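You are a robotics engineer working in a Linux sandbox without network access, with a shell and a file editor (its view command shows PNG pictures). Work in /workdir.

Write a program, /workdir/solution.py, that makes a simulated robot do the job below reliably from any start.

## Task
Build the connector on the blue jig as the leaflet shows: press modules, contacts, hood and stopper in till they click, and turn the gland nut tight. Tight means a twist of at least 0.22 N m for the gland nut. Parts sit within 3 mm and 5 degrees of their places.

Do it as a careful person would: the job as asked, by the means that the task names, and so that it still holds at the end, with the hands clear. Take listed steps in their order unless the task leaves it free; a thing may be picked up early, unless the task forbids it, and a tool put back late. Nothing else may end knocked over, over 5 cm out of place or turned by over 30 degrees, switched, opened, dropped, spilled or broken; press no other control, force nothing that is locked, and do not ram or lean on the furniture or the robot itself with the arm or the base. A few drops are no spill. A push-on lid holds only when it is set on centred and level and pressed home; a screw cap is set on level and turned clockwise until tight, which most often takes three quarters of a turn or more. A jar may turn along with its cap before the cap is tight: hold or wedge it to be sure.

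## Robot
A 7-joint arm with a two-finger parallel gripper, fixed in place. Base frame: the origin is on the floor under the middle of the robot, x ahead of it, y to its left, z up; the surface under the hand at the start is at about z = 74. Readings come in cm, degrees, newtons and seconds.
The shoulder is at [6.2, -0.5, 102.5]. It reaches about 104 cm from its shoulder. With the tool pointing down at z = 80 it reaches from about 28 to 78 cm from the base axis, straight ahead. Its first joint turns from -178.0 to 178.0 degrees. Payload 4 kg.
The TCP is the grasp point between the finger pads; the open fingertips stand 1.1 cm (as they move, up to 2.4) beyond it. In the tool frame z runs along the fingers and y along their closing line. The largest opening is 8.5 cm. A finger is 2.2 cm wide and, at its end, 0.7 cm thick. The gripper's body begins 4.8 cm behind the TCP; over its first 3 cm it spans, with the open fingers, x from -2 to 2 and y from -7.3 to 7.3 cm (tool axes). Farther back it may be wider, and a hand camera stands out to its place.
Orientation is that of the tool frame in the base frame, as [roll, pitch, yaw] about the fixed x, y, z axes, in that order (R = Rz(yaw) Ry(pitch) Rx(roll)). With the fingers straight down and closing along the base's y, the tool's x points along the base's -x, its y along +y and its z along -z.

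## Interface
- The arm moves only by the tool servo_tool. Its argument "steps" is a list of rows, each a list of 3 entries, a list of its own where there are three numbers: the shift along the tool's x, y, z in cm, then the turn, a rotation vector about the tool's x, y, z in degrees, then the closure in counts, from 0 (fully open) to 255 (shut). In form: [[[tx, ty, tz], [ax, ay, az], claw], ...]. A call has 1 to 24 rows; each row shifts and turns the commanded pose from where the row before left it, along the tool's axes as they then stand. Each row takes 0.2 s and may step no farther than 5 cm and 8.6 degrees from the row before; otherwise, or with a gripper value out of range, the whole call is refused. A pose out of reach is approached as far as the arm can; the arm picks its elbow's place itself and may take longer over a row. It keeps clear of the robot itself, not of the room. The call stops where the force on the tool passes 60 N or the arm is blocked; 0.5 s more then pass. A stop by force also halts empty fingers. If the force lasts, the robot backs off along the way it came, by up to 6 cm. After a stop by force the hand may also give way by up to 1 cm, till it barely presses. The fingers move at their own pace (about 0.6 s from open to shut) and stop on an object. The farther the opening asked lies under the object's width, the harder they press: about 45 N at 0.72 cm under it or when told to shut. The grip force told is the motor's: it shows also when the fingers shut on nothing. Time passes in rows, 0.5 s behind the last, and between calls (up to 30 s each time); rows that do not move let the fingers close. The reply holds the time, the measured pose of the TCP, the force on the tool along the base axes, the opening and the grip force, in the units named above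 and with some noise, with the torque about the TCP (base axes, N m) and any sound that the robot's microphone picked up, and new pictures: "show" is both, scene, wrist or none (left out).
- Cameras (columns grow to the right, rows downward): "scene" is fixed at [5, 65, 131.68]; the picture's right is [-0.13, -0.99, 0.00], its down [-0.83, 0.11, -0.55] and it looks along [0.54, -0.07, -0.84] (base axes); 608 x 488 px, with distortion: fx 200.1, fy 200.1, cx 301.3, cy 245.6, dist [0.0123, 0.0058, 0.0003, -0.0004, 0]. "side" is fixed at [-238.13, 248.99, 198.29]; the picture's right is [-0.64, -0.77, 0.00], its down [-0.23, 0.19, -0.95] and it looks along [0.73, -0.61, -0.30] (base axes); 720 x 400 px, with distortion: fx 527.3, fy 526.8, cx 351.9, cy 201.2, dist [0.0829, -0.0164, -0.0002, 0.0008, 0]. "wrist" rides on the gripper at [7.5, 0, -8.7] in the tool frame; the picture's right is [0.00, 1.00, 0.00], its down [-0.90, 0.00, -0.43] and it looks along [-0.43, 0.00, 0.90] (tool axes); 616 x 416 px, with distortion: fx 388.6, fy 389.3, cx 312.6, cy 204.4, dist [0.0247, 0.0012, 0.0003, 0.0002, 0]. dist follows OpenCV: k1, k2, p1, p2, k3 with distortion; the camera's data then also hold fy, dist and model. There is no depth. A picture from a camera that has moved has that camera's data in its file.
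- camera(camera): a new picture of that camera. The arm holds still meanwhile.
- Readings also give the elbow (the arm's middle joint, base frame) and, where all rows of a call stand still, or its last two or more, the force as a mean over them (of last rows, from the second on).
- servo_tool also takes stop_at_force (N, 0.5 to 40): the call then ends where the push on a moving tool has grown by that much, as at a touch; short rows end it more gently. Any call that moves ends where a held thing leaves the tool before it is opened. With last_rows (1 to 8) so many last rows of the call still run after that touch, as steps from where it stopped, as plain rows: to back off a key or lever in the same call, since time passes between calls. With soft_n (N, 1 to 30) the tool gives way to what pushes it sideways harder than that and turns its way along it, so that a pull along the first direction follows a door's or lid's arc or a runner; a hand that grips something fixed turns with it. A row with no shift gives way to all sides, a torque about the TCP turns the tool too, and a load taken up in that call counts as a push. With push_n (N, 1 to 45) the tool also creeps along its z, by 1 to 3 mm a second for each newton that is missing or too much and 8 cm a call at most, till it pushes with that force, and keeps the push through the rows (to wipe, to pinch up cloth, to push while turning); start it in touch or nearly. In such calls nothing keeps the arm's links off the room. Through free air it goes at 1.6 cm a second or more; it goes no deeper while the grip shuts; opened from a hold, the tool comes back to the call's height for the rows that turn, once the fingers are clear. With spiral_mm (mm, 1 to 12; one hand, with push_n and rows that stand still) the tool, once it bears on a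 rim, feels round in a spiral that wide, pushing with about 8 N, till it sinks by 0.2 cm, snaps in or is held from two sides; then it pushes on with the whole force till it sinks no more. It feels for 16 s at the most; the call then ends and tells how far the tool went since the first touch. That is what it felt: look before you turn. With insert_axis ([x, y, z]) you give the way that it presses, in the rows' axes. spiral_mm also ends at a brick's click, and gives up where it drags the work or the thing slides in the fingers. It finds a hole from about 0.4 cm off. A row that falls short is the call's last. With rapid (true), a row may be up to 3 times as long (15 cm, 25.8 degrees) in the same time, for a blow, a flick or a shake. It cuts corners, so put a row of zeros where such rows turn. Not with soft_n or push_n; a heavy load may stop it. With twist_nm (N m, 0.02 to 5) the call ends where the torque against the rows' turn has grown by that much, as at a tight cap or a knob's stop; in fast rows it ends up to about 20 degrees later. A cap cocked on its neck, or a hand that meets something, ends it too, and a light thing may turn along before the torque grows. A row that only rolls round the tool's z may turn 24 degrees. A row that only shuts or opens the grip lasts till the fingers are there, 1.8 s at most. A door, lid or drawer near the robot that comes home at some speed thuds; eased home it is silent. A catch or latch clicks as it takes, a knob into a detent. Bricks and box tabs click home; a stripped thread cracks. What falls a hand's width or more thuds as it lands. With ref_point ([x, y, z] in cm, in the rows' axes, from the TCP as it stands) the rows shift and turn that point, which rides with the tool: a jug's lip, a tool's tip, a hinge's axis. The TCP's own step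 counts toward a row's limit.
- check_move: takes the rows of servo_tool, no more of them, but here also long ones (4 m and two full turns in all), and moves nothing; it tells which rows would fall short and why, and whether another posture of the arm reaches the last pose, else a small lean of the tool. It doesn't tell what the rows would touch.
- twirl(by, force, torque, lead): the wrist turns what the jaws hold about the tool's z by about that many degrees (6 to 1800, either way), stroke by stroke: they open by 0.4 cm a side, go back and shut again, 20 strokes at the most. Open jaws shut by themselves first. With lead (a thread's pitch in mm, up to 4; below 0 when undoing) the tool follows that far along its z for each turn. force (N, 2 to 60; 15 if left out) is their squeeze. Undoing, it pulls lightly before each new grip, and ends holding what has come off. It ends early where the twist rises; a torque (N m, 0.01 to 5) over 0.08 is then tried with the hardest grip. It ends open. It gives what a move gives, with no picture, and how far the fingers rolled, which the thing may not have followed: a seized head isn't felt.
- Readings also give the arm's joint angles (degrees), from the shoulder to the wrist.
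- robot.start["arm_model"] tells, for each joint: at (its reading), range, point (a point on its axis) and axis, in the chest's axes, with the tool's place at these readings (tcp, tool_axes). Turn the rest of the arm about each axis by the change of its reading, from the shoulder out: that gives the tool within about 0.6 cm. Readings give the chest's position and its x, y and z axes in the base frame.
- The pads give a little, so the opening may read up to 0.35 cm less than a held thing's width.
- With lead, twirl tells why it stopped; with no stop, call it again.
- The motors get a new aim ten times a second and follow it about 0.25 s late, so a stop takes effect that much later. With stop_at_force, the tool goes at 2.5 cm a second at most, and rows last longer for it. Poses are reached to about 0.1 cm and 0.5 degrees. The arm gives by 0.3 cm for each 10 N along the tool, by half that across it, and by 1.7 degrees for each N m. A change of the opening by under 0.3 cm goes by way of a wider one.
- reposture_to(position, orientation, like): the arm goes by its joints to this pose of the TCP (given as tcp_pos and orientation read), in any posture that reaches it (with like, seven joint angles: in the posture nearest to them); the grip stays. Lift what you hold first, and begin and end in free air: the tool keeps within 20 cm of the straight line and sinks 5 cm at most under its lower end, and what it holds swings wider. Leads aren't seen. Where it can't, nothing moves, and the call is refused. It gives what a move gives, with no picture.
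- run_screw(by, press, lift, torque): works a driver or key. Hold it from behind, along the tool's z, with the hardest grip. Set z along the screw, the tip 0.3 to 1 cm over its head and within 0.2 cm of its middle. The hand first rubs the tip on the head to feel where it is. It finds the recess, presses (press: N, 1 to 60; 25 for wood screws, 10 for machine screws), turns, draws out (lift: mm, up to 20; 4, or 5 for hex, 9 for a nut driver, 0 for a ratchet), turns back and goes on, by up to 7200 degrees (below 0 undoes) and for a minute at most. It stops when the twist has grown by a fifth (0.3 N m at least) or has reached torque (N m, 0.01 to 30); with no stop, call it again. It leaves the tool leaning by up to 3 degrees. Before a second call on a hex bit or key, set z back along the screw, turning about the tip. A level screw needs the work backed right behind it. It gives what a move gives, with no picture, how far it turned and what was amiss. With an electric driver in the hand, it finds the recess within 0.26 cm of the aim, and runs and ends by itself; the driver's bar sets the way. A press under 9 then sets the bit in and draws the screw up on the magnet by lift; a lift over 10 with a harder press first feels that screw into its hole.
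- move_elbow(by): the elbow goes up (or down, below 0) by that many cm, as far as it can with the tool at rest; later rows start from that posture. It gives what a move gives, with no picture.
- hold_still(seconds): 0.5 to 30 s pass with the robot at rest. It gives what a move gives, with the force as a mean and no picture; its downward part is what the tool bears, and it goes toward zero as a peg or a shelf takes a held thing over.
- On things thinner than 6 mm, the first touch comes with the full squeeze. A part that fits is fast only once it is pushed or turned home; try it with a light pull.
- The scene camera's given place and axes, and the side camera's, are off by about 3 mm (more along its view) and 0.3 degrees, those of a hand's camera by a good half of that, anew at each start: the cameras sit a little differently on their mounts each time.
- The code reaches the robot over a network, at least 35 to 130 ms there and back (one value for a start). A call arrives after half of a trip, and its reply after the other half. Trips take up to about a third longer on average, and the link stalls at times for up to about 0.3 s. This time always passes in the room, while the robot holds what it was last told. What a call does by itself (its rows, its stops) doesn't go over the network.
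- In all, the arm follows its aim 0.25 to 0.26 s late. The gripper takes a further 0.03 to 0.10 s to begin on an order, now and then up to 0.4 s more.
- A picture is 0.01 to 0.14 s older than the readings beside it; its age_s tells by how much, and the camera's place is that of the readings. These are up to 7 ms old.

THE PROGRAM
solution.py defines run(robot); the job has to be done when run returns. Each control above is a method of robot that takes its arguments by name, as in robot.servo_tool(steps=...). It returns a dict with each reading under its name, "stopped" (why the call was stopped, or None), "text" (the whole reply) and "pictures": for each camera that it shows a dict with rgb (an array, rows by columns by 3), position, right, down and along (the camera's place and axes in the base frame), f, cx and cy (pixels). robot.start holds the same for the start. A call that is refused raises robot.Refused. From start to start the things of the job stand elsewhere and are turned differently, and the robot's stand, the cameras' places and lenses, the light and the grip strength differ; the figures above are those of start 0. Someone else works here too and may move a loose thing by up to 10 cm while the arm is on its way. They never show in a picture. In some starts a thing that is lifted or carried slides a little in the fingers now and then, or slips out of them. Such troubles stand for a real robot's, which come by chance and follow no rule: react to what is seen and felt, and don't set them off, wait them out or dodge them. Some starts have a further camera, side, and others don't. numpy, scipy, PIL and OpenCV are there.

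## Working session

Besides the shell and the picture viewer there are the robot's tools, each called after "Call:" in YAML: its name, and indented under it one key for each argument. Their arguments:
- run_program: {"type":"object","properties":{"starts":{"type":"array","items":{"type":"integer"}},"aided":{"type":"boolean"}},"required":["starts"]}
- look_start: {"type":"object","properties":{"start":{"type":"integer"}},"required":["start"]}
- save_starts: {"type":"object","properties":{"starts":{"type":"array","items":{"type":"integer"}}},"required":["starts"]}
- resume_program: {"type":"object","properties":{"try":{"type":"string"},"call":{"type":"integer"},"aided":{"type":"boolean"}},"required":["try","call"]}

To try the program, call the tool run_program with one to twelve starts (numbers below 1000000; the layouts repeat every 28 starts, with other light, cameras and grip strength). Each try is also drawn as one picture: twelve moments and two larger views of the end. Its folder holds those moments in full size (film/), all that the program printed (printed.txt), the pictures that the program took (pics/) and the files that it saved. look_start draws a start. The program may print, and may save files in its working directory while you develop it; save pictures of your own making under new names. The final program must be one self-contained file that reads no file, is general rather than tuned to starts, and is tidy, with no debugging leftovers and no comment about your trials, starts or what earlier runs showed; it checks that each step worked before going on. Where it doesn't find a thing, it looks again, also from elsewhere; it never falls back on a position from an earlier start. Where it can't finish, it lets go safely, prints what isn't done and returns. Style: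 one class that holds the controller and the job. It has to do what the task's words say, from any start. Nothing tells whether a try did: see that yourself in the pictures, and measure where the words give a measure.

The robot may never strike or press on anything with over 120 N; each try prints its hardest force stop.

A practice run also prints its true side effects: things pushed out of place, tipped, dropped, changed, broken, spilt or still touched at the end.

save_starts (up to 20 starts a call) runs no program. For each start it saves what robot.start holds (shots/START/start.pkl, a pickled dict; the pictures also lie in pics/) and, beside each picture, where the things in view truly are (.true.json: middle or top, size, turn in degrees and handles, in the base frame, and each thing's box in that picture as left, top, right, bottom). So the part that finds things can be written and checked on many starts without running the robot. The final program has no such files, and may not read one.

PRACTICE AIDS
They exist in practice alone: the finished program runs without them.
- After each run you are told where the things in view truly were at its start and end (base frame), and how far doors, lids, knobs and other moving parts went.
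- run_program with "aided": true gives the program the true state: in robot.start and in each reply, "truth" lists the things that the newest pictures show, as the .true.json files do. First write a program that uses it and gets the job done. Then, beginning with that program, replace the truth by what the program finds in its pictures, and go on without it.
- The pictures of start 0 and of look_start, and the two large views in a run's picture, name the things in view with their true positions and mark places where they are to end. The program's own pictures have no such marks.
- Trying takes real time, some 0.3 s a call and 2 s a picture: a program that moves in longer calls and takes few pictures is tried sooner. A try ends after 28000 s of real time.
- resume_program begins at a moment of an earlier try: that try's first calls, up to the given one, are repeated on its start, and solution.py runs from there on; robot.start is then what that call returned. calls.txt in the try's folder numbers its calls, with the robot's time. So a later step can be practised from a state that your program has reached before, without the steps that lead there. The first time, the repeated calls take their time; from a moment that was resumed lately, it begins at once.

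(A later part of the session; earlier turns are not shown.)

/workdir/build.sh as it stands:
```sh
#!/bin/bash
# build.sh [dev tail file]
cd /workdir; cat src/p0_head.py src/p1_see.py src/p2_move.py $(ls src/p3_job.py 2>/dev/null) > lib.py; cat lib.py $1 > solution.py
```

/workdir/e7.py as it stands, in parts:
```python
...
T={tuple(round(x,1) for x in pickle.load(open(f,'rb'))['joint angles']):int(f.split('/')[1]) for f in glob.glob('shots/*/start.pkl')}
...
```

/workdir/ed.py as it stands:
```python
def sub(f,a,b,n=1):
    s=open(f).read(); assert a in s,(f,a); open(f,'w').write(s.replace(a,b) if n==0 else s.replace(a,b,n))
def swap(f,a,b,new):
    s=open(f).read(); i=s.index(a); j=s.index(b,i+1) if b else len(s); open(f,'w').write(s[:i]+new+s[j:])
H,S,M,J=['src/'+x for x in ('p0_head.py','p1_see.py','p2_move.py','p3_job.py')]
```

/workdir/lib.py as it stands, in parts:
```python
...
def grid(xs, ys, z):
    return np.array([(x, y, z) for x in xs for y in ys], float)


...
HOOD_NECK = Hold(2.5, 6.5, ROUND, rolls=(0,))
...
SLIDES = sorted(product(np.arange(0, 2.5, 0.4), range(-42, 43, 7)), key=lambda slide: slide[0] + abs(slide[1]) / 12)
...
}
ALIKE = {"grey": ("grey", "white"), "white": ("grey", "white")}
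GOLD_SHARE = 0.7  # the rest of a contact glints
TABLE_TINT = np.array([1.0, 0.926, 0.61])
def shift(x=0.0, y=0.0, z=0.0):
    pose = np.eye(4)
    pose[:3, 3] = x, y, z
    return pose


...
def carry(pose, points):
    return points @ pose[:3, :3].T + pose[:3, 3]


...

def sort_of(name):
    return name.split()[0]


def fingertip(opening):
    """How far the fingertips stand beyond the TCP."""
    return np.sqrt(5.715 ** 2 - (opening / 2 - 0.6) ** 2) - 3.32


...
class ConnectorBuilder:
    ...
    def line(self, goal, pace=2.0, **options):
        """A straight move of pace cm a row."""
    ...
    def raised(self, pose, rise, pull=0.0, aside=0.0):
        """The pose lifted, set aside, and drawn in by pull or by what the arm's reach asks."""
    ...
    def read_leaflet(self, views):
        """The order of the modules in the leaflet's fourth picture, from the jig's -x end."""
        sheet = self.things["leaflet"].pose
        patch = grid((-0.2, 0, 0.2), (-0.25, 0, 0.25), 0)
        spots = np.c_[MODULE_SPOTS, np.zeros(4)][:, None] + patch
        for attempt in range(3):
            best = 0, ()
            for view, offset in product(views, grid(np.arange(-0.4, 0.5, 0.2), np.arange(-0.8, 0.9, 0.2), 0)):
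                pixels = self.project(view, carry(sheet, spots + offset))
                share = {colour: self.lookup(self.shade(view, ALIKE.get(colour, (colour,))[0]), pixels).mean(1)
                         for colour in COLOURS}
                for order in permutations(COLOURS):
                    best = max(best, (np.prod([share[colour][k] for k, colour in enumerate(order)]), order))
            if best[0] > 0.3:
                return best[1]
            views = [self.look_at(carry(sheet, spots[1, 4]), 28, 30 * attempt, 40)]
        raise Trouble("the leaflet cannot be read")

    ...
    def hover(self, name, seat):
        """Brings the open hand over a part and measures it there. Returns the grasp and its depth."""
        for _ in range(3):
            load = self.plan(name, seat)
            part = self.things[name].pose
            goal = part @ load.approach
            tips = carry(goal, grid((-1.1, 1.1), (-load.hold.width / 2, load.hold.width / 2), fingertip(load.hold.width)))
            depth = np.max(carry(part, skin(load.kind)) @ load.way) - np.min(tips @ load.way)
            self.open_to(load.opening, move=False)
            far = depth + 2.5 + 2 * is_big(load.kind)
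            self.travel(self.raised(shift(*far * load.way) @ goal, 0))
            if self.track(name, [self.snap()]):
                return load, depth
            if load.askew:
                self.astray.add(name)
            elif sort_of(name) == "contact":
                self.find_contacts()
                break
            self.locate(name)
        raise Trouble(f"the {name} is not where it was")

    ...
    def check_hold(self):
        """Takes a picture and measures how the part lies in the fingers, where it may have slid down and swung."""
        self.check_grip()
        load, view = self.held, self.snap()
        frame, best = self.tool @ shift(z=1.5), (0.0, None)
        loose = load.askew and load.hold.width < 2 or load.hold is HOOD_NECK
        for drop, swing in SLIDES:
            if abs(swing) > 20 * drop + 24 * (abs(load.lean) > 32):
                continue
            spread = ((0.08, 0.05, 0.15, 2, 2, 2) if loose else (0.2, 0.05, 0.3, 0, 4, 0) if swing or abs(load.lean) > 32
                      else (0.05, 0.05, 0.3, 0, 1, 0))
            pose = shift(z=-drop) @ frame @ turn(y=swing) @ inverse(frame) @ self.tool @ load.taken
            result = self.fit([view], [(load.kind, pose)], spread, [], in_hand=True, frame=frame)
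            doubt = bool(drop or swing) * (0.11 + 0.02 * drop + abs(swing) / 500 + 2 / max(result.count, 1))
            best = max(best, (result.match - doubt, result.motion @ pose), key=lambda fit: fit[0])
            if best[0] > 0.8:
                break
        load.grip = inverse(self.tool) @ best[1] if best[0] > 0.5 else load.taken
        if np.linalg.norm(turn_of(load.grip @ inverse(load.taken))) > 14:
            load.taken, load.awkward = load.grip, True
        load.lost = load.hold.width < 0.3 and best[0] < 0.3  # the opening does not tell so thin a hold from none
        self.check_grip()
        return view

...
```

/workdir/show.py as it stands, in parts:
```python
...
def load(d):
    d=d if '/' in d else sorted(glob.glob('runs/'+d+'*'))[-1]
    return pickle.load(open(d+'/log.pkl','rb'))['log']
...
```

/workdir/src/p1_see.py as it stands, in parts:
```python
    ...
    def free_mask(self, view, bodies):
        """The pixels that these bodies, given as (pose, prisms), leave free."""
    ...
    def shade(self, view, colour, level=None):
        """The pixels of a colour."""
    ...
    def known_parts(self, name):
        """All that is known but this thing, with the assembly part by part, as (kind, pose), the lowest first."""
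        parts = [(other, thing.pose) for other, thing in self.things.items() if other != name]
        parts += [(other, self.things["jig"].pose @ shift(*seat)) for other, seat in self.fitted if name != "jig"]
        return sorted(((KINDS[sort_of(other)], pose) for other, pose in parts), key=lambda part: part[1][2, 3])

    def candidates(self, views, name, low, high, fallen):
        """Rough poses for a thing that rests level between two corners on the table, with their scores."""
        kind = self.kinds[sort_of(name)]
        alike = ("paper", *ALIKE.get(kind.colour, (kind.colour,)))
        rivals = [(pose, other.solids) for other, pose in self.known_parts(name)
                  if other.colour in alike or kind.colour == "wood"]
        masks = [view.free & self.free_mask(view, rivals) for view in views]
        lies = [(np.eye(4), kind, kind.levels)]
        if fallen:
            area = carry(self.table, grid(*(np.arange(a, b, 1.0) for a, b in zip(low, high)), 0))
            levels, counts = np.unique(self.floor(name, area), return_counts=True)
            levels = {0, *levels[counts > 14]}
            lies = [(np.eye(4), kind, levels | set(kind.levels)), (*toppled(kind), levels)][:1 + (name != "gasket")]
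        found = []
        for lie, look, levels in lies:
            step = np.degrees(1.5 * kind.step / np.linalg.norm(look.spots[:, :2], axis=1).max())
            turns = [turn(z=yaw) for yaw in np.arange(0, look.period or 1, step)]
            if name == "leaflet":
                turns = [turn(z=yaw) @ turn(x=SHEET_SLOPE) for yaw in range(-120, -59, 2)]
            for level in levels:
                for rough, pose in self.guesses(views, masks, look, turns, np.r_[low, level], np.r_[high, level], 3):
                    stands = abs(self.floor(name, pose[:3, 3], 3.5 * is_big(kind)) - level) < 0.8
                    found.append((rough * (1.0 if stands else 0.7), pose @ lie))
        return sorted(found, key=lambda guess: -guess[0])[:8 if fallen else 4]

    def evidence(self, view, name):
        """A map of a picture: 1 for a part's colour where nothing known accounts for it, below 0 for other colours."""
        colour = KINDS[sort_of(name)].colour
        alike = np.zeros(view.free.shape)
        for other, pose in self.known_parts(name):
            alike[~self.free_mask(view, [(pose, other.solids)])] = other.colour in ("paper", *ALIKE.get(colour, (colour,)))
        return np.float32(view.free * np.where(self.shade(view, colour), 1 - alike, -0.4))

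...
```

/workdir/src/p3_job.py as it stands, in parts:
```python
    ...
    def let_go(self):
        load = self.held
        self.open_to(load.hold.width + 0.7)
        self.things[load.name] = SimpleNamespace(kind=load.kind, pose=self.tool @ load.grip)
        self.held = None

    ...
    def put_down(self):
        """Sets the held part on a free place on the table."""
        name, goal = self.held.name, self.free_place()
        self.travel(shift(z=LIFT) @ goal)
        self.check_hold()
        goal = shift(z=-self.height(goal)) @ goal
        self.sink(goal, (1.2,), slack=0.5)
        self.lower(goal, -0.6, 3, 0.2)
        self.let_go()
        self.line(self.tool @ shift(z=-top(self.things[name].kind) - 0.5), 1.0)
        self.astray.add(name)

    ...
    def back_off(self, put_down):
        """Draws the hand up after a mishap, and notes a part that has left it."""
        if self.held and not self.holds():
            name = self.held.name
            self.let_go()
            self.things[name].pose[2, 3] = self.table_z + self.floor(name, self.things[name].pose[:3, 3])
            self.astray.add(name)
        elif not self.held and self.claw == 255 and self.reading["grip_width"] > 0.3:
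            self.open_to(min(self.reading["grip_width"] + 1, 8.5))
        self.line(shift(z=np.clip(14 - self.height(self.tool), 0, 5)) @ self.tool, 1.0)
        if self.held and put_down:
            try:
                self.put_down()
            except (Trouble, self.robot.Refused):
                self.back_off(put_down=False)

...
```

```bash
cd /workdir && python - <<'E'
exec(open('ed.py').read())
sub(S,'''        alike = np.zeros(view.free.shape)
        for other, pose in self.known_parts(name):
            alike[~self.free_mask(view, [(pose, other.solids)])] = other.colour in ("paper", *ALIKE.get(colour, (colour,)))
''','''        alike = np.zeros(view.free.shape)
        for other, pose in self.known_parts(name):
            alike[~self.free_mask(view, [(pose, other.solids)])] = other.colour in lookalikes(colour)
''')
sub(S,'''        alike = ("paper", *ALIKE.get(kind.colour, (kind.colour,)))
        rivals = [(pose, other.solids) for other, pose in self.known_parts(name)
                  if other.colour in alike or kind.colour == "wood"]
''','''        rivals = [(pose, other.solids) for other, pose in self.known_parts(name)
                  if other.colour in lookalikes(kind.colour) or kind.colour == "wood"]
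''')
sub(H,'''ALIKE = {"grey": ("grey", "white"), "white": ("grey", "white")}
''','')
sub(H,'''def sort_of(name):''','''def lookalikes(colour):
    """The colours of other things that may pass for a colour."""
    return ("paper", "grey", "white") if colour in ("grey", "white") else ("paper", colour)


def sort_of(name):''')
sub(J,'''self.shade(view, ALIKE.get(colour, (colour,))[0]), pixels)''','''self.shade(view, "grey" if colour == "white" else colour), pixels)''')
sub(J,'''            tips = carry(goal, grid((-1.1, 1.1), (-load.hold.width / 2, load.hold.width / 2), fingertip(load.hold.width)))
''','''            width = load.hold.width
            tips = carry(goal, grid((-1.1, 1.1), (-width / 2, width / 2), fingertip(width)))
''')
E
grep -n ALIKE src/*.py; awk 'length>120{print FILENAME": "FNR": "$0}' src/*.py
```

```text
src/p3_job.py: 327:             spread = ((0.08, 0.05, 0.15, 2, 2, 2) if loose else (0.2, 0.05, 0.3, 0, 4, 0) if swing or abs(load.lean) > 32
```

```bash
cd /workdir && python - <<'E'
exec(open('ed.py').read())
swap(J,'''        loose = load.askew and''','''            pose = shift(z=-drop)''','''        loose = load.askew and load.hold.width < 2 or load.hold is HOOD_NECK
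        leaning = abs(load.lean) > 32
        for drop, swing in SLIDES:
            if abs(swing) > 20 * drop + 24 * leaning:
                continue
            spread = ((0.08, 0.05, 0.15, 2, 2, 2) if loose else (0.2, 0.05, 0.3, 0, 4, 0) if swing or leaning
                      else (0.05, 0.05, 0.3, 0, 1, 0))
''')
E
awk 'length>120{print FILENAME": "FNR": "$0}' src/*.py; ./build.sh "dev.py dev_a.py"; cat dev_a.py; python -c "import solution"
```

```text
def run(robot):
    d=Dev(robot)
    try:
        d.build(); d.check('end'); d.tag='end'; d.looks('jig')
    except Exception:
        traceback.print_exc(limit=-3)
    finally: d.save()
```

Call:
run_program:
  starts: [56,57,58,59,60,64,68,70,72,73,76,79]
  aided: true

```text
start 56: the program ran to its end; ended at 836 s after 410 calls; force stops 0; side effects: none; picture: runs/034_start56/film.png
truly, at the start (base frame, cm): connector jig middle [26.9, 32.9, 75.4], turned 102.0 degrees; connector housing middle [67.9, 18.7, 78.1], turned -35.0 degrees; housing gasket middle [62.9, 11.7, 76.5], turned -35.0 degrees; rubber grommet middle [6.6, 64.7, 78.0], turned -43.0 degrees; orange module middle [17.7, 61.3, 79.0], turned -43.0 degrees; power contact middle [-0.6, 57.1, 76.7], turned -43.0 degrees; power contact middle [3.0, 60.9, 76.7], turned -43.0 degrees; white module middle [10.2, 68.5, 79.0], turned -43.0 degrees; power contact middle [3.2, 53.6, 76.7], turned -43.0 degrees; power contact middle [6.8, 57.4, 76.7], turned -43.0 degrees; blue module middle [21.5, 57.8, 79.0], turned -43.0 degrees; power contact middle [7.0, 50.0, 76.7], turned -43.0 degrees; power contact middle [10.6, 53.8, 76.7], turned -43.0 degrees; green module middle [13.9, 64.9, 79.0], turned -43.0 degrees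; power contact middle [10.8, 46.4, 76.7], turned -43.0 degrees; power contact middle [14.4, 50.2, 76.7], turned -43.0 degrees
truly, at the end (base frame, cm): connector jig middle [27.0, 32.9, 75.4], turned 102.0 degrees; connector housing middle [27.0, 32.9, 77.3], turned 103.0 degrees; housing gasket middle [26.9, 32.9, 78.1], turned 103.0 degrees; connector hood middle [27.0, 32.9, 82.5], turned 102.0 degrees; gland nut middle [27.0, 32.9, 86.8], turned 149.0 degrees; gland stopper middle [27.0, 32.9, 87.9], turned -178.0 degrees; connector leaflet middle [47.3, 47.3, 87.3], turned -45.0 degrees; connector parts block middle [10.5, 57.4, 75.6], turned -43.0 degrees; connector shell rest middle [67.9, 18.7, 75.1], turned -35.0 degrees
The connector is built.

start 57: the program ran to its end; ended at 816 s after 415 calls; force stops 0; side effects: none; picture: runs/034_start57/film.png
truly, at the start (base frame, cm): connector jig middle [25.8, 29.8, 75.4], turned -22.0 degrees; connector housing middle [60.7, 1.2, 78.1], turned -43.0 degrees; housing gasket middle [54.9, -5.1, 76.5], turned -43.0 degrees; orange module middle [18.3, 48.3, 79.0], turned 12.0 degrees; white module middle [12.7, 62.6, 79.0], turned -45.0 degrees; blue module middle [20.9, 55.8, 79.0], turned -135.0 degrees; green module middle [16.4, 59.0, 79.0], turned -45.0 degrees; connector hood middle [66.6, 7.5, 80.2], turned -43.0 degrees; gland nut middle [14.6, 53.5, 78.0], turned -45.0 degrees; connector leaflet middle [46.2, 39.0, 87.3], turned -44.0 degrees; connector shell rest middle [60.7, 1.2, 75.1], turned -43.0 degrees
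truly, at the end (base frame, cm): connector jig middle [25.8, 29.8, 75.4], turned -22.0 degrees; connector housing middle [25.8, 29.8, 77.3], turned -22.0 degrees; housing gasket middle [25.8, 29.8, 78.1], turned -22.0 degrees; orange module middle [21.4, 31.6, 78.3], turned -22.0 degrees; white module middle [24.4, 30.4, 78.3], turned 158.0 degrees; blue module middle [27.3, 29.2, 78.3], turned 158.0 degrees; green module middle [30.2, 28.0, 78.3], turned 158.0 degrees; connector hood middle [25.8, 29.8, 82.5], turned -23.0 degrees; gland nut middle [25.8, 29.8, 86.8], turned -80.0 degrees; gland stopper middle [25.8, 29.8, 87.9], turned 36.0 degrees; connector leaflet middle [46.2, 39.0, 87.3], turned -44.0 degrees; connector parts block middle [12.7, 51.6, 75.6], turned -45.0 degrees
The connector is built.

start 58: the program ran to its end; ended at 898 s after 429 calls; force stops 0; side effects: none; picture: runs/034_start58/film.png
truly, at the start (base frame, cm): connector jig middle [30.6, 32.9, 75.4], turned 18.0 degrees; connector housing middle [72.2, 8.5, 78.1], turned -36.0 degrees; housing gasket middle [67.2, 1.6, 76.5], turned -36.0 degrees; orange module middle [29.0, 65.6, 79.0], turned -89.0 degrees; white module middle [25.0, 69.8, 79.0], turned -49.0 degrees; blue module middle [35.3, 58.1, 79.0], turned -49.0 degrees; green module middle [28.4, 55.5, 79.0], turned -135.0 degrees; connector hood middle [77.3, 15.5, 80.2], turned -36.0 degrees; gland nut middle [26.2, 60.5, 78.0], turned -49.0 degrees; connector leaflet middle [54.4, 40.2, 87.3], turned -45.0 degrees; connector parts block middle [24.3, 58.8, 75.6], turned -49.0 degrees
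truly, at the end (base frame, cm): connector jig middle [30.6, 33.0, 75.4], turned 18.0 degrees; connector housing middle [30.6, 33.0, 77.3], turned 18.0 degrees; housing gasket middle [30.6, 33.0, 78.1], turned 18.0 degrees; orange module middle [26.1, 31.5, 78.3], turned -162.0 degrees; white module middle [29.1, 32.5, 78.3], turned -161.0 degrees; blue module middle [32.1, 33.5, 78.3], turned -162.0 degrees; green module middle [35.1, 34.5, 78.3], turned -162.0 degrees; connector hood middle [30.6, 33.0, 82.5], turned 18.0 degrees; gland nut middle [30.6, 33.0, 86.8], turned -89.0 degrees; gland stopper middle [30.6, 33.0, 87.9], turned -172.0 degrees; connector leaflet middle [54.4, 40.2, 87.3], turned -45.0 degrees; connector parts block middle [24.0, 58.7, 75.6], turned -49.0 degrees
The connector is built.

start 59: the program ran to its end; ended at 894 s after 416 calls; force stops 0; side effects: none; picture: runs/034_start59/film.png
truly, at the start (base frame, cm): connector jig middle [44.8, 32.4, 75.4], turned -97.0 degrees; connector housing middle [60.9, 18.6, 76.5], turned 22.0 degrees; rubber grommet middle [23.1, 68.7, 78.0], turned -45.0 degrees; orange module middle [34.2, 65.0, 79.0], turned -45.0 degrees; power contact middle [15.8, 61.3, 76.7], turned -45.0 degrees; power contact middle [19.5, 65.0, 76.7], turned -45.0 degrees; white module middle [26.8, 72.4, 79.0], turned -45.0 degrees; power contact middle [19.5, 57.6, 76.7], turned -45.0 degrees; power contact middle [23.2, 61.3, 76.7], turned -45.0 degrees; blue module middle [37.9, 61.4, 79.0], turned -45.0 degrees; power contact middle [23.2, 53.9, 76.7], turned -45.0 degrees; power contact middle [26.9, 57.6, 76.7], turned -45.0 degrees; green module middle [30.5, 68.7, 79.0],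 turned -45.0 degrees; power contact middle [26.9, 50.3, 76.7], turned -45.0 degrees; power contact middle [30.6, 54.0, 76.7], turned -45.0 degrees; connector hood middle [80.9, 17.0, 80.2], turned -47.0 degrees
truly, at the end (base frame, cm): connector jig middle [44.8, 32.5, 75.4], turned -97.0 degrees; connector housing middle [44.8, 32.5, 77.3], turned -97.0 degrees; housing gasket middle [44.8, 32.5, 78.1], turned 83.0 degrees; orange module middle [45.4, 37.2, 78.3], turned -97.0 degrees; white module middle [45.0, 34.0, 78.3], turned -97.0 degrees; blue module middle [44.6, 30.9, 78.3], turned -97.0 degrees; green module middle [44.2, 27.8, 78.3], turned -97.0 degrees; connector hood middle [44.8, 32.5, 82.5], turned 83.0 degrees; gland nut middle [44.8, 32.5, 86.8], turned -95.0 degrees; gland stopper middle [44.8, 32.5, 87.9], turned -116.0 degrees; connector leaflet middle [61.4, 47.3, 87.3], turned -45.0 degrees; connector shell rest middle [74.6, 11.1, 75.1], turned -47.0 degrees; connector parts block middle [26.8, 61.3, 75.6], turned -45.0 degrees
The connector is built.

start 60: the program ran to its end; ended at 929 s after 437 calls; force stops 0; side effects: none; picture: runs/034_start60/film.png
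truly, at the start (base frame, cm): connector jig middle [45.0, 17.2, 75.4], turned 14.0 degrees; connector housing middle [70.9, 6.6, 78.1], turned -54.0 degrees; housing gasket middle [63.9, 1.6, 76.5], turned -54.0 degrees; rubber grommet middle [15.2, 58.6, 78.0], turned -44.0 degrees; orange module middle [26.3, 55.1, 79.0], turned -44.0 degrees; power contact middle [8.0, 51.1, 76.7], turned -44.0 degrees; power contact middle [11.6, 54.8, 76.7], turned -44.0 degrees; white module middle [18.8, 62.3, 79.0], turned -44.0 degrees; power contact middle [11.8, 47.5, 76.7], turned -44.0 degrees; power contact middle [15.4, 51.2, 76.7], turned -44.0 degrees; blue module middle [27.3, 47.9, 79.0], turned -133.0 degrees; power contact middle [15.5, 43.9, 76.7], turned -44.0 degrees; power contact middle [19.1, 47.6, 76.7], turned -44.0 degrees; green module middle [22.6, 58.7, 79.0], turned -44.0 degrees; power contact middle [19.3, 40.3, 76.7], turned -44.0 degrees; power contact middle [22.9, 44.0, 76.7], turned -44.0 degrees
truly, at the end (base frame, cm): connector jig middle [45.0, 17.3, 75.4], turned 14.0 degrees; connector housing middle [45.0, 17.3, 77.3], turned 14.0 degrees; housing gasket middle [45.0, 17.3, 78.1], turned 14.0 degrees; orange module middle [40.4, 16.1, 78.3], turned -165.0 degrees; white module middle [43.5, 16.9, 78.3], turned -166.0 degrees; blue module middle [46.5, 17.7, 78.3], turned -166.0 degrees; green module middle [49.6, 18.4, 78.3], turned -166.0 degrees; connector hood middle [45.0, 17.3, 82.5], turned 14.0 degrees; gland nut middle [45.0, 17.3, 86.8], turned -104.0 degrees; gland stopper middle [45.0, 17.3, 87.9], turned 111.0 degrees; connector leaflet middle [54.3, 39.9, 87.3], turned -46.0 degrees; connector shell rest middle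 [70.9, 6.6, 75.1], turned -54.0 degrees
The connector is built.

start 64: the program ran to its end; ended at 1270 s after 550 calls; force stops 0; side effects: none; picture: runs/034_start64/film.png
truly, at the start (base frame, cm): connector jig middle [45.5, 24.7, 75.4], turned -147.0 degrees; connector housing middle [66.4, 7.8, 78.1], turned -38.0 degrees; housing gasket middle [61.1, 1.0, 76.5], turned -38.0 degrees; rubber grommet middle [13.4, 64.9, 78.0], turned -43.0 degrees; orange module middle [24.5, 61.6, 79.0], turned -43.0 degrees; power contact middle [9.8, 61.1, 76.7], turned -43.0 degrees; white module middle [17.0, 68.7, 79.0], turned -43.0 degrees; power contact middle [10.1, 53.8, 76.7], turned -43.0 degrees; power contact middle [13.6, 57.6, 76.7], turned -43.0 degrees; blue module middle [25.9, 55.8, 79.0], turned -139.0 degrees; power contact middle [13.9, 50.2, 76.7], turned -43.0 degrees; power contact middle [17.4, 54.0, 76.7], turned -43.0 degrees; green module middle [20.8, 65.2, 79.0], turned -43.0 degrees; power contact middle [17.7, 46.7, 76.7], turned -43.0 degrees; power contact middle [21.2, 50.5, 76.7], turned -43.0 degrees; connector hood middle [75.7, 20.2, 78.0], turned -46.0 degrees
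truly, at the end (base frame, cm): connector jig middle [45.5, 24.7, 75.4], turned -147.0 degrees; connector housing middle [45.5, 24.7, 77.3], turned -146.0 degrees; housing gasket middle [45.5, 24.7, 78.1], turned 34.0 degrees; orange module middle [49.4, 27.3, 78.3], turned -146.0 degrees; white module middle [46.8, 25.6, 78.3], turned -146.0 degrees; blue module middle [44.2, 23.8, 78.3], turned -146.0 degrees; green module middle [41.6, 22.1, 78.3], turned -146.0 degrees; connector hood middle [45.5, 24.7, 82.5], turned 34.0 degrees; gland nut middle [45.5, 24.7, 86.8], turned -88.0 degrees; gland stopper middle [45.5, 24.7, 87.9], turned 8.0 degrees; connector leaflet middle [54.4, 47.3, 87.3], turned -45.0 degrees; connector shell rest middle [66.4, 7.8, 75.1], turned -38.0 degrees
Trouble: stopped on the way: stopped in row 20: the held thing left the tool; the commanded pose is now the measured one
Trouble: stopped on the way: stopped in row 18: the held thing left the tool; the commanded pose is now the measured one
Trouble: the contact 1 does not go in
The connector is built.

start 68: the program ran to its end; ended at 838 s after 422 calls; force stops 0; side effects: none; picture: runs/034_start68/film.png
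truly, at the start (base frame, cm): connector jig middle [39.1, 36.6, 75.4], turned 122.0 degrees; connector housing middle [59.1, 19.3, 78.1], turned -42.0 degrees; rubber grommet middle [5.8, 73.6, 78.0], turned -36.0 degrees; orange module middle [17.3, 65.4, 79.0], turned 42.0 degrees; power contact middle [-0.2, 65.1, 76.7], turned -36.0 degrees; power contact middle [2.8, 69.4, 76.7], turned -36.0 degrees; power contact middle [4.0, 62.1, 76.7], turned -36.0 degrees; power contact middle [7.0, 66.3, 76.7], turned -36.0 degrees; blue module middle [21.6, 68.7, 79.0], turned -36.0 degrees; power contact middle [8.2, 59.1, 76.7], turned -36.0 degrees; power contact middle [11.3, 63.3, 76.7], turned -36.0 degrees; green module middle [13.1, 74.8, 79.0], turned -36.0 degrees; power contact middle [12.5, 56.1, 76.7], turned -36.0 degrees; connector hood middle [64.8, 25.7, 80.2], turned -42.0 degrees; gland nut middle [12.2, 69.1, 78.0], turned -36.0 degrees; gland stopper middle [32.6, 51.3, 75.3], turned 173.0 degrees
truly, at the end (base frame, cm): connector jig middle [39.1, 36.6, 75.4], turned 122.0 degrees; connector housing middle [39.1, 36.6, 77.3], turned 122.0 degrees; housing gasket middle [39.1, 36.6, 78.1], turned 122.0 degrees; orange module middle [41.6, 32.6, 78.3], turned 123.0 degrees; connector hood middle [39.1, 36.6, 82.5], turned 123.0 degrees; gland nut middle [39.1, 36.6, 86.8], turned -87.0 degrees; gland stopper middle [39.1, 36.6, 87.9], turned 8.0 degrees; connector leaflet middle [47.3, 54.4, 87.3], turned -45.0 degrees; connector shell rest middle [59.1, 19.3, 75.1], turned -42.0 degrees
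The connector is built.

start 70: the program ran to its end; ended at 928 s after 421 calls; force stops 0; side effects: none; picture: runs/034_start70/film.png
truly, at the start (base frame, cm): connector jig middle [39.0, 7.7, 75.4], turned -119.0 degrees; connector housing middle [44.4, -35.3, 78.1], turned -97.0 degrees; housing gasket middle [35.9, -34.2, 76.5], turned -97.0 degrees; rubber grommet middle [42.6, 42.2, 78.0], turned -89.0 degrees; orange module middle [48.0, 31.8, 79.0], turned -89.0 degrees; power contact middle [37.4, 42.1, 76.7], turned -89.0 degrees; white module middle [47.8, 42.2, 79.0], turned -89.0 degrees; power contact middle [37.5, 36.9, 76.7], turned -89.0 degrees; blue module middle [48.1, 26.6, 79.0], turned -89.0 degrees; power contact middle [37.6, 31.7, 76.7], turned -89.0 degrees; green module middle [47.9, 37.0, 79.0], turned -89.0 degrees; power contact middle [37.7, 26.5, 76.7], turned -89.0 degrees; connector hood middle [61.8, -36.1, 78.7], turned 41.0 degrees; gland nut middle [42.7, 34.4, 78.0], turned -89.0 degrees; gland stopper middle [51.3, 48.6, 75.3], turned -158.0 degrees; connector leaflet middle [61.1, 0.0, 87.3], turned -88.0 degrees
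truly, at the end (base frame, cm): connector jig middle [39.0, 7.7, 75.4], turned -119.0 degrees; connector housing middle [39.0, 7.7, 77.3], turned -119.0 degrees; housing gasket middle [39.0, 7.8, 78.1], turned 61.0 degrees; orange module middle [41.3, 11.9, 78.3], turned -120.0 degrees; white module middle [39.8, 9.1, 78.3], turned -119.0 degrees; blue module middle [38.3, 6.4, 78.3], turned -119.0 degrees; green module middle [36.7, 3.6, 78.3], turned -119.0 degrees; connector hood middle [39.0, 7.7, 82.5], turned 61.0 degrees; gland nut middle [39.0, 7.7, 86.8], turned -131.0 degrees; gland stopper middle [39.0, 7.7, 87.9], turned 172.0 degrees; connector leaflet middle [61.1, 0.0, 87.3], turned -88.0 degrees; connector parts block middle [40.1, 34.2, 75.6], turned -89.0 degrees; connector shell rest middle [44.4, -35.3, 75.1], turned -97.0 degrees
The connector is built.

start 72: the program ran to its end; ended at 903 s after 423 calls; force stops 0; side effects: none; picture: runs/034_start72/film.png
truly, at the start (base frame, cm): connector jig middle [40.2, 20.1, 75.4], turned -69.0 degrees; connector housing middle [63.7, 6.1, 78.1], turned -35.0 degrees; housing gasket middle [58.7, -0.9, 76.5], turned -35.0 degrees; rubber grommet middle [12.1, 66.3, 78.0], turned -41.0 degrees; orange module middle [23.4, 63.5, 79.0], turned -41.0 degrees; power contact middle [5.4, 58.4, 76.7], turned -41.0 degrees; power contact middle [8.8, 62.4, 76.7], turned -41.0 degrees; white module middle [15.5, 70.3, 79.0], turned -41.0 degrees; power contact middle [9.3, 55.1, 76.7], turned -41.0 degrees; power contact middle [12.7, 59.0, 76.7], turned -41.0 degrees; blue module middle [27.4, 60.1, 79.0], turned -41.0 degrees; power contact middle [13.3, 51.7, 76.7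], turned -41.0 degrees; power contact middle [16.7, 55.6, 76.7], turned -41.0 degrees; green module middle [19.5, 66.9, 79.0], turned -41.0 degrees; power contact middle [17.2, 48.3, 76.7], turned -41.0 degrees; power contact middle [20.6, 52.2, 76.7], turned -41.0 degrees
truly, at the end (base frame, cm): connector jig middle [40.3, 20.2, 75.4], turned -69.0 degrees; connector housing middle [40.3, 20.2, 77.3], turned -69.0 degrees; housing gasket middle [40.3, 20.2, 78.1], turned 112.0 degrees; orange module middle [38.5, 24.6, 78.3], turned -69.0 degrees; white module middle [39.7, 21.6, 78.3], turned -68.0 degrees; connector hood middle [40.3, 20.2, 82.5], turned 111.0 degrees; gland nut middle [40.3, 20.2, 86.8], turned -93.0 degrees; gland stopper middle [40.3, 20.2, 87.9], turned 48.0 degrees; connector leaflet middle [47.9, 40.4, 87.3], turned -45.0 degrees; connector shell rest middle [63.7, 6.1, 75.1], turned -35.0 degrees
The connector is built.

start 73: the program ran to its end; ended at 1106 s after 512 calls; force stops 0; side effects: none; picture: runs/034_start73/film.png
truly, at the start (base frame, cm): connector jig middle [26.5, 26.9, 75.4], turned 113.0 degrees; connector housing middle [65.4, 10.2, 78.1], turned -42.0 degrees; housing gasket middle [59.6, 3.8, 76.5], turned -42.0 degrees; orange module middle [18.0, 55.3, 79.0], turned -43.0 degrees; white module middle [10.3, 62.3, 79.0], turned -43.0 degrees; blue module middle [21.8, 51.7, 79.0], turned -43.0 degrees; green module middle [14.1, 58.8, 79.0], turned -43.0 degrees; connector hood middle [79.4, 19.5, 78.5], turned -31.0 degrees; gland nut middle [10.9, 53.9, 78.0], turned -120.0 degrees; connector leaflet middle [47.3, 40.2, 87.3], turned -45.0 degrees; connector parts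 block middle [10.8, 51.3, 75.6], turned -43.0 degrees
truly, at the end (base frame, cm): connector jig middle [26.5, 26.9, 75.4], turned 113.0 degrees; connector housing middle [26.5, 26.9, 77.3], turned 113.0 degrees; housing gasket middle [26.5, 26.9, 78.1], turned 113.0 degrees; orange module middle [28.3, 22.5, 78.3], turned -67.0 degrees; blue module middle [25.8, 28.3, 78.3], turned -67.0 degrees; green module middle [24.6, 31.2, 78.3], turned -67.0 degrees; connector hood middle [26.5, 26.9, 82.5], turned 113.0 degrees; gland nut middle [26.5, 26.9, 86.8], turned -143.0 degrees; gland stopper middle [26.5, 26.9, 87.9], turned -2.0 degrees; connector leaflet middle [47.3, 40.2, 87.3], turned -45.0 degrees; connector parts block middle [10.7, 51.2, 75.6], turned -43.0 degrees; connector shell rest middle [65.4, 10.2, 75.1], turned -42.0 degrees
Trouble: stopped on the way: stopped in row 16: the held thing left the tool; the commanded pose is now the measured one
The connector is built.

start 76: the program ran to its end; ended at 883 s after 433 calls; force stops 0; side effects: none; picture: runs/034_start76/film.png
truly, at the start (base frame, cm): connector jig middle [22.5, 28.8, 75.4], turned 134.0 degrees; connector housing middle [53.3, 11.9, 78.1], turned -48.0 degrees; housing gasket middle [46.9, 6.2, 76.5], turned -48.0 degrees; orange module middle [14.5, 68.3, 79.0], turned -43.0 degrees; white module middle [6.9, 75.4, 79.0], turned -43.0 degrees; blue module middle [15.3, 60.3, 79.0], turned 42.0 degrees; green module middle [10.7, 71.8, 79.0], turned -43.0 degrees; connector hood middle [64.6, 25.6, 78.7], turned -5.0 degrees; gland stopper middle [21.8, 48.1, 75.3], turned -125.0 degrees; connector leaflet middle [40.1, 47.9, 87.3], turned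 -43.0 degrees; connector parts block middle [7.3, 64.4, 75.6], turned -43.0 degrees
truly, at the end (base frame, cm): connector jig middle [22.5, 28.9, 75.4], turned 134.0 degrees; connector housing middle [22.5, 28.9, 77.3], turned 134.0 degrees; housing gasket middle [22.5, 28.8, 78.1], turned 135.0 degrees; blue module middle [21.4, 30.0, 78.3], turned 134.0 degrees; connector hood middle [22.5, 28.9, 82.5], turned -46.0 degrees; gland nut middle [22.5, 28.9, 86.8], turned -87.0 degrees; gland stopper middle [22.5, 28.9, 87.9], turned 72.0 degrees; connector leaflet middle [40.1, 47.9, 87.3], turned -43.0 degrees; connector shell rest middle [53.3, 11.9, 75.1], turned -48.0 degrees; connector parts block middle [7.4, 64.3, 75.6], turned -43.0 degrees
The connector is built.

start 79: the program ran to its end; ended at 906 s after 422 calls; force stops 0; side effects: none; picture: runs/034_start79/film.png
truly, at the start (base frame, cm): connector jig middle [40.4, 22.1, 75.4], turned -148.0 degrees; connector housing middle [63.9, 7.4, 78.1], turned -37.0 degrees; rubber grommet middle [18.7, 71.6, 78.0], turned -54.0 degrees; orange module middle [29.0, 66.3, 79.0], turned -54.0 degrees; power contact middle [10.3, 65.4, 76.7], turned -54.0 degrees; power contact middle [14.5, 68.5, 76.7], turned -54.0 degrees; white module middle [22.8, 74.6, 79.0], turned -54.0 degrees; power contact middle [13.4, 61.2, 76.7], turned -54.0 degrees; power contact middle [17.6, 64.3, 76.7], turned -54.0 degrees; blue module middle [32.1, 62.1, 79.0], turned -54.0 degrees; power contact middle [16.5, 57.0, 76.7], turned -54.0 degrees; power contact middle [20.6, 60.1, 76.7], turned -54.0 degrees; green module middle [25.9, 70.5, 79.0], turned -54.0 degrees; power contact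 middle [19.5, 52.8, 76.7], turned -54.0 degrees; power contact middle [23.7, 55.9, 76.7], turned -54.0 degrees; connector hood middle [78.4, 15.4, 78.0], turned 144.0 degrees
truly, at the end (base frame, cm): connector jig middle [40.4, 22.2, 75.4], turned -148.0 degrees; connector housing middle [40.4, 22.2, 77.3], turned -148.0 degrees; housing gasket middle [40.5, 22.2, 78.1], turned 32.0 degrees; orange module middle [44.4, 24.7, 78.3], turned -148.0 degrees; white module middle [41.8, 23.0, 78.3], turned 32.0 degrees; blue module middle [39.1, 21.3, 78.3], turned -148.0 degrees; green module middle [36.4, 19.7, 78.3], turned -149.0 degrees; connector hood middle [40.4, 22.2, 82.5], turned -148.0 degrees; gland nut middle [40.4, 22.2, 86.8], turned -113.0 degrees; gland stopper middle [40.4, 22.2, 87.9], turned -139.0 degrees; connector leaflet middle [50.8, 43.7, 87.3], turned -45.0 degrees; connector shell rest middle [63.9, 7.4, 75.1], turned -37.0 degrees
The connector is built.
```

```bash
cd /workdir && export OMP_NUM_THREADS=1 OPENBLAS_NUM_THREADS=1; cat > chk.py <<'E'
import sys,glob,pickle,re,numpy as np
for d in sorted(glob.glob(f'runs/{sys.argv[1]}_*')):
    L=pickle.load(open(d+'/log.pkl','rb'))['log']; T=open(d+'/trace.txt').read()
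    best=None
    for l in L:
        if l['tag'].split()[0] in('hood',):
            t=l['truth']; j=[x for x in t if x['name']=='connector jig']
            if not j: continue
            j=j[0]; a=np.radians(j['yaw']); R=np.array([[np.cos(a),np.sin(a)],[-np.sin(a),np.cos(a)]])
            c=[(*(R@(np.array(x['centre'][:2])-j['centre'][:2])),x['centre'][2],x['tilt']) for x in t if 'contact' in x['name'] and x['centre'][2]>79]
            if best is None or len(c)>len(best): best=c
    c=np.array(best or [[0,0,0,0]])
    ex=np.abs(np.abs(np.abs(c[:,0])-3.09)-1.545).max(); ey=np.abs(np.abs(c[:,1])-0.9).max()
    snaps=len(re.findall(r'snap|\bclick\b',"\n".join(x for x in T.split('\n') if x.startswith('  #'))))
    tw=[re.search(r'tq(\S+)',x).group(1)+('S' if 'torque' in x else '-') for x in T.split('\n') if "'twist_nm': 0.3" in x]
    print(d[5:],'contacts seen',len(best or []),'z',c[:,2].min(),c[:,2].max(),'exy %.2f %.2f'%(ex,ey),'tilt',c[:,3].max(),'snaps',snaps,'twists',tw,'spirals',T.count('spiral_mm'),'troubles',T.count('TROUBLE')-1)
E
python chk.py 034; grep -B3 -A14 "TROUBLE [^N]" runs/034_start64/trace.txt | grep -v ' pic \|^  #' | cut -c1-170; grep "twist_nm': 0.3" runs/034_start64/trace.txt | cut -c1-250
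```

```text
034_start56 contacts seen 8 z 80.6 80.6 exy 0.16 0.06 tilt 0.0 snaps 14 twists ['-0.09S', '-0.18S'] spirals 0 troubles 0
034_start57 contacts seen 8 z 80.6 80.6 exy 0.10 0.07 tilt 1.0 snaps 14 twists ['-0.02S', '-0.19S'] spirals 2 troubles 0
034_start58 contacts seen 8 z 80.6 80.6 exy 0.12 0.08 tilt 0.0 snaps 14 twists ['-0.08S', '-0.23S'] spirals 0 troubles 0
034_start59 contacts seen 8 z 80.6 80.6 exy 0.11 0.03 tilt 0.0 snaps 14 twists ['-0.09S', '-0.16S'] spirals 2 troubles 0
034_start60 contacts seen 8 z 80.6 80.6 exy 0.12 0.05 tilt 0.0 snaps 14 twists ['-0.05S', '-0.05S'] spirals 1 troubles 0
034_start64 contacts seen 8 z 80.6 80.6 exy 0.11 0.12 tilt 0.0 snaps 14 twists ['-0.13S', '-0.15S'] spirals 3 troubles 3
034_start68 contacts seen 8 z 80.6 80.6 exy 0.17 0.05 tilt 0.0 snaps 14 twists ['-0.07S', '-0.19S'] spirals 1 troubles 0
034_start70 contacts seen 8 z 80.6 80.6 exy 0.16 0.07 tilt 0.0 snaps 14 twists ['-0.12S', '-0.21S'] spirals 1 troubles 0
034_start72 contacts seen 8 z 80.6 80.6 exy 0.12 0.07 tilt 0.0 snaps 14 twists ['-0.07S', '-0.18S'] spirals 0 troubles 0
034_start73 contacts seen 8 z 80.6 80.6 exy 0.10 0.06 tilt 0.0 snaps 14 twists ['-0.1S', '-0.24S'] spirals 1 troubles 1
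034_start76 contacts seen 8 z 80.6 80.6 exy 0.12 0.10 tilt 0.0 snaps 14 twists ['-0.16S', '-0.15S'] spirals 2 troubles 0
034_start79 contacts seen 8 z 80.6 80.6 exy 0.14 0.05 tilt 0.0 snaps 14 twists ['0.01S', '-0.23S'] spirals 1 troubles 0
 TROUBLE stopped on the way: stopped in row 20: the held thing left the tool; the commanded pose is now the measured one
== CK contact call 188 t=402.7 cpu=57
 find contact 0 True 0.79 [36.53 37.07 74.5 ] err [ 0.13 -0.03 -0.  ] yaw 0.0 tilt 90.0/90
--
 TROUBLE stopped on the way: stopped in row 18: the held thing left the tool; the commanded pose is now the measured one
== CK contact call 234 t=509.6 cpu=69
 find contact 1 True 0.78 [32.18 42.63 74.53] err [ 0.08 -0.07  0.03] yaw -0.0 tilt 90.0/90
--
 TROUBLE the contact 1 does not go in
 hold m0.98 s0.41 [-0.12 -0.04 -0.25  2.06 -2.09 -0.45] moved [-0.23 -0.16 -0.19] -2.1 [36.68 38.79 78.08] err [-0.02 -0.01 -0.02] yaw 0.0 tilt 88.8/94
 put down contact 1 [36.55 38.78 74.64] err [-0.15 -0.02  0.14] yaw 0.0 tilt 88.6/90
== CK contact call 285 t=634.3 cpu=86
  #514 servo 24 {'push_n': 8, 'twist_nm': 0.3} p[45.47, 24.71, 88.71] f[-0.5, -1.4, -0.4] tq-0.13 w3.4 j3 -79.8 j7 29.7 stopped in row 10: the torque grew by the amount asked  
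  #519 servo 24 {'push_n': 8, 'twist_nm': 0.3} p[45.47, 24.78, 88.79] f[-1.1, 0.3, 0.4] tq-0.15 w3.46 j3 -90.1 j7 40.6 stopped in row 3: the torque grew by the amount asked  
```

```bash
cd /workdir && python - <<'E'
exec(open('ed.py').read())
sub(J,'''            self.let_go()
            self.back_off(put_down=False)''','''            self.let_go()
        self.line(self.raised(self.tool, 10), 1.5)''') if open(J).read().rstrip().endswith("self.back_off(put_down=False)") else None
E
tail -22 src/p3_job.py; ./build.sh "dev.py dev_a.py"; python -c "import solution"
```

```text
        self.line(shift(z=np.clip(14 - self.height(self.tool), 0, 5)) @ self.tool, 1.0)
        if self.held and put_down:
            try:
                self.put_down()
            except (Trouble, self.robot.Refused):
                self.back_off(put_down=False)

    def build(self):
        """Does the whole job, and ends with the hand empty and clear."""
        steps = self.steps(COLOURS)
        try:
            steps = self.steps(self.take_stock())
            while len(self.fitted) < len(steps):
                self.keep_trying(self.do_step, *steps[len(self.fitted)])
            print("The connector is built.")
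        except (Trouble, Defeat, self.robot.Refused) as trouble:
            print(f"Giving up: {trouble}. Not fitted:", ", ".join(name for name, _ in steps[len(self.fitted):]))
        self.back_off(put_down=True)
        if self.held:
            self.lower(self.tool, -self.height(self.tool), 3, 0.3)
            self.let_go()
        self.line(self.raised(self.tool, 10), 1.5)
```

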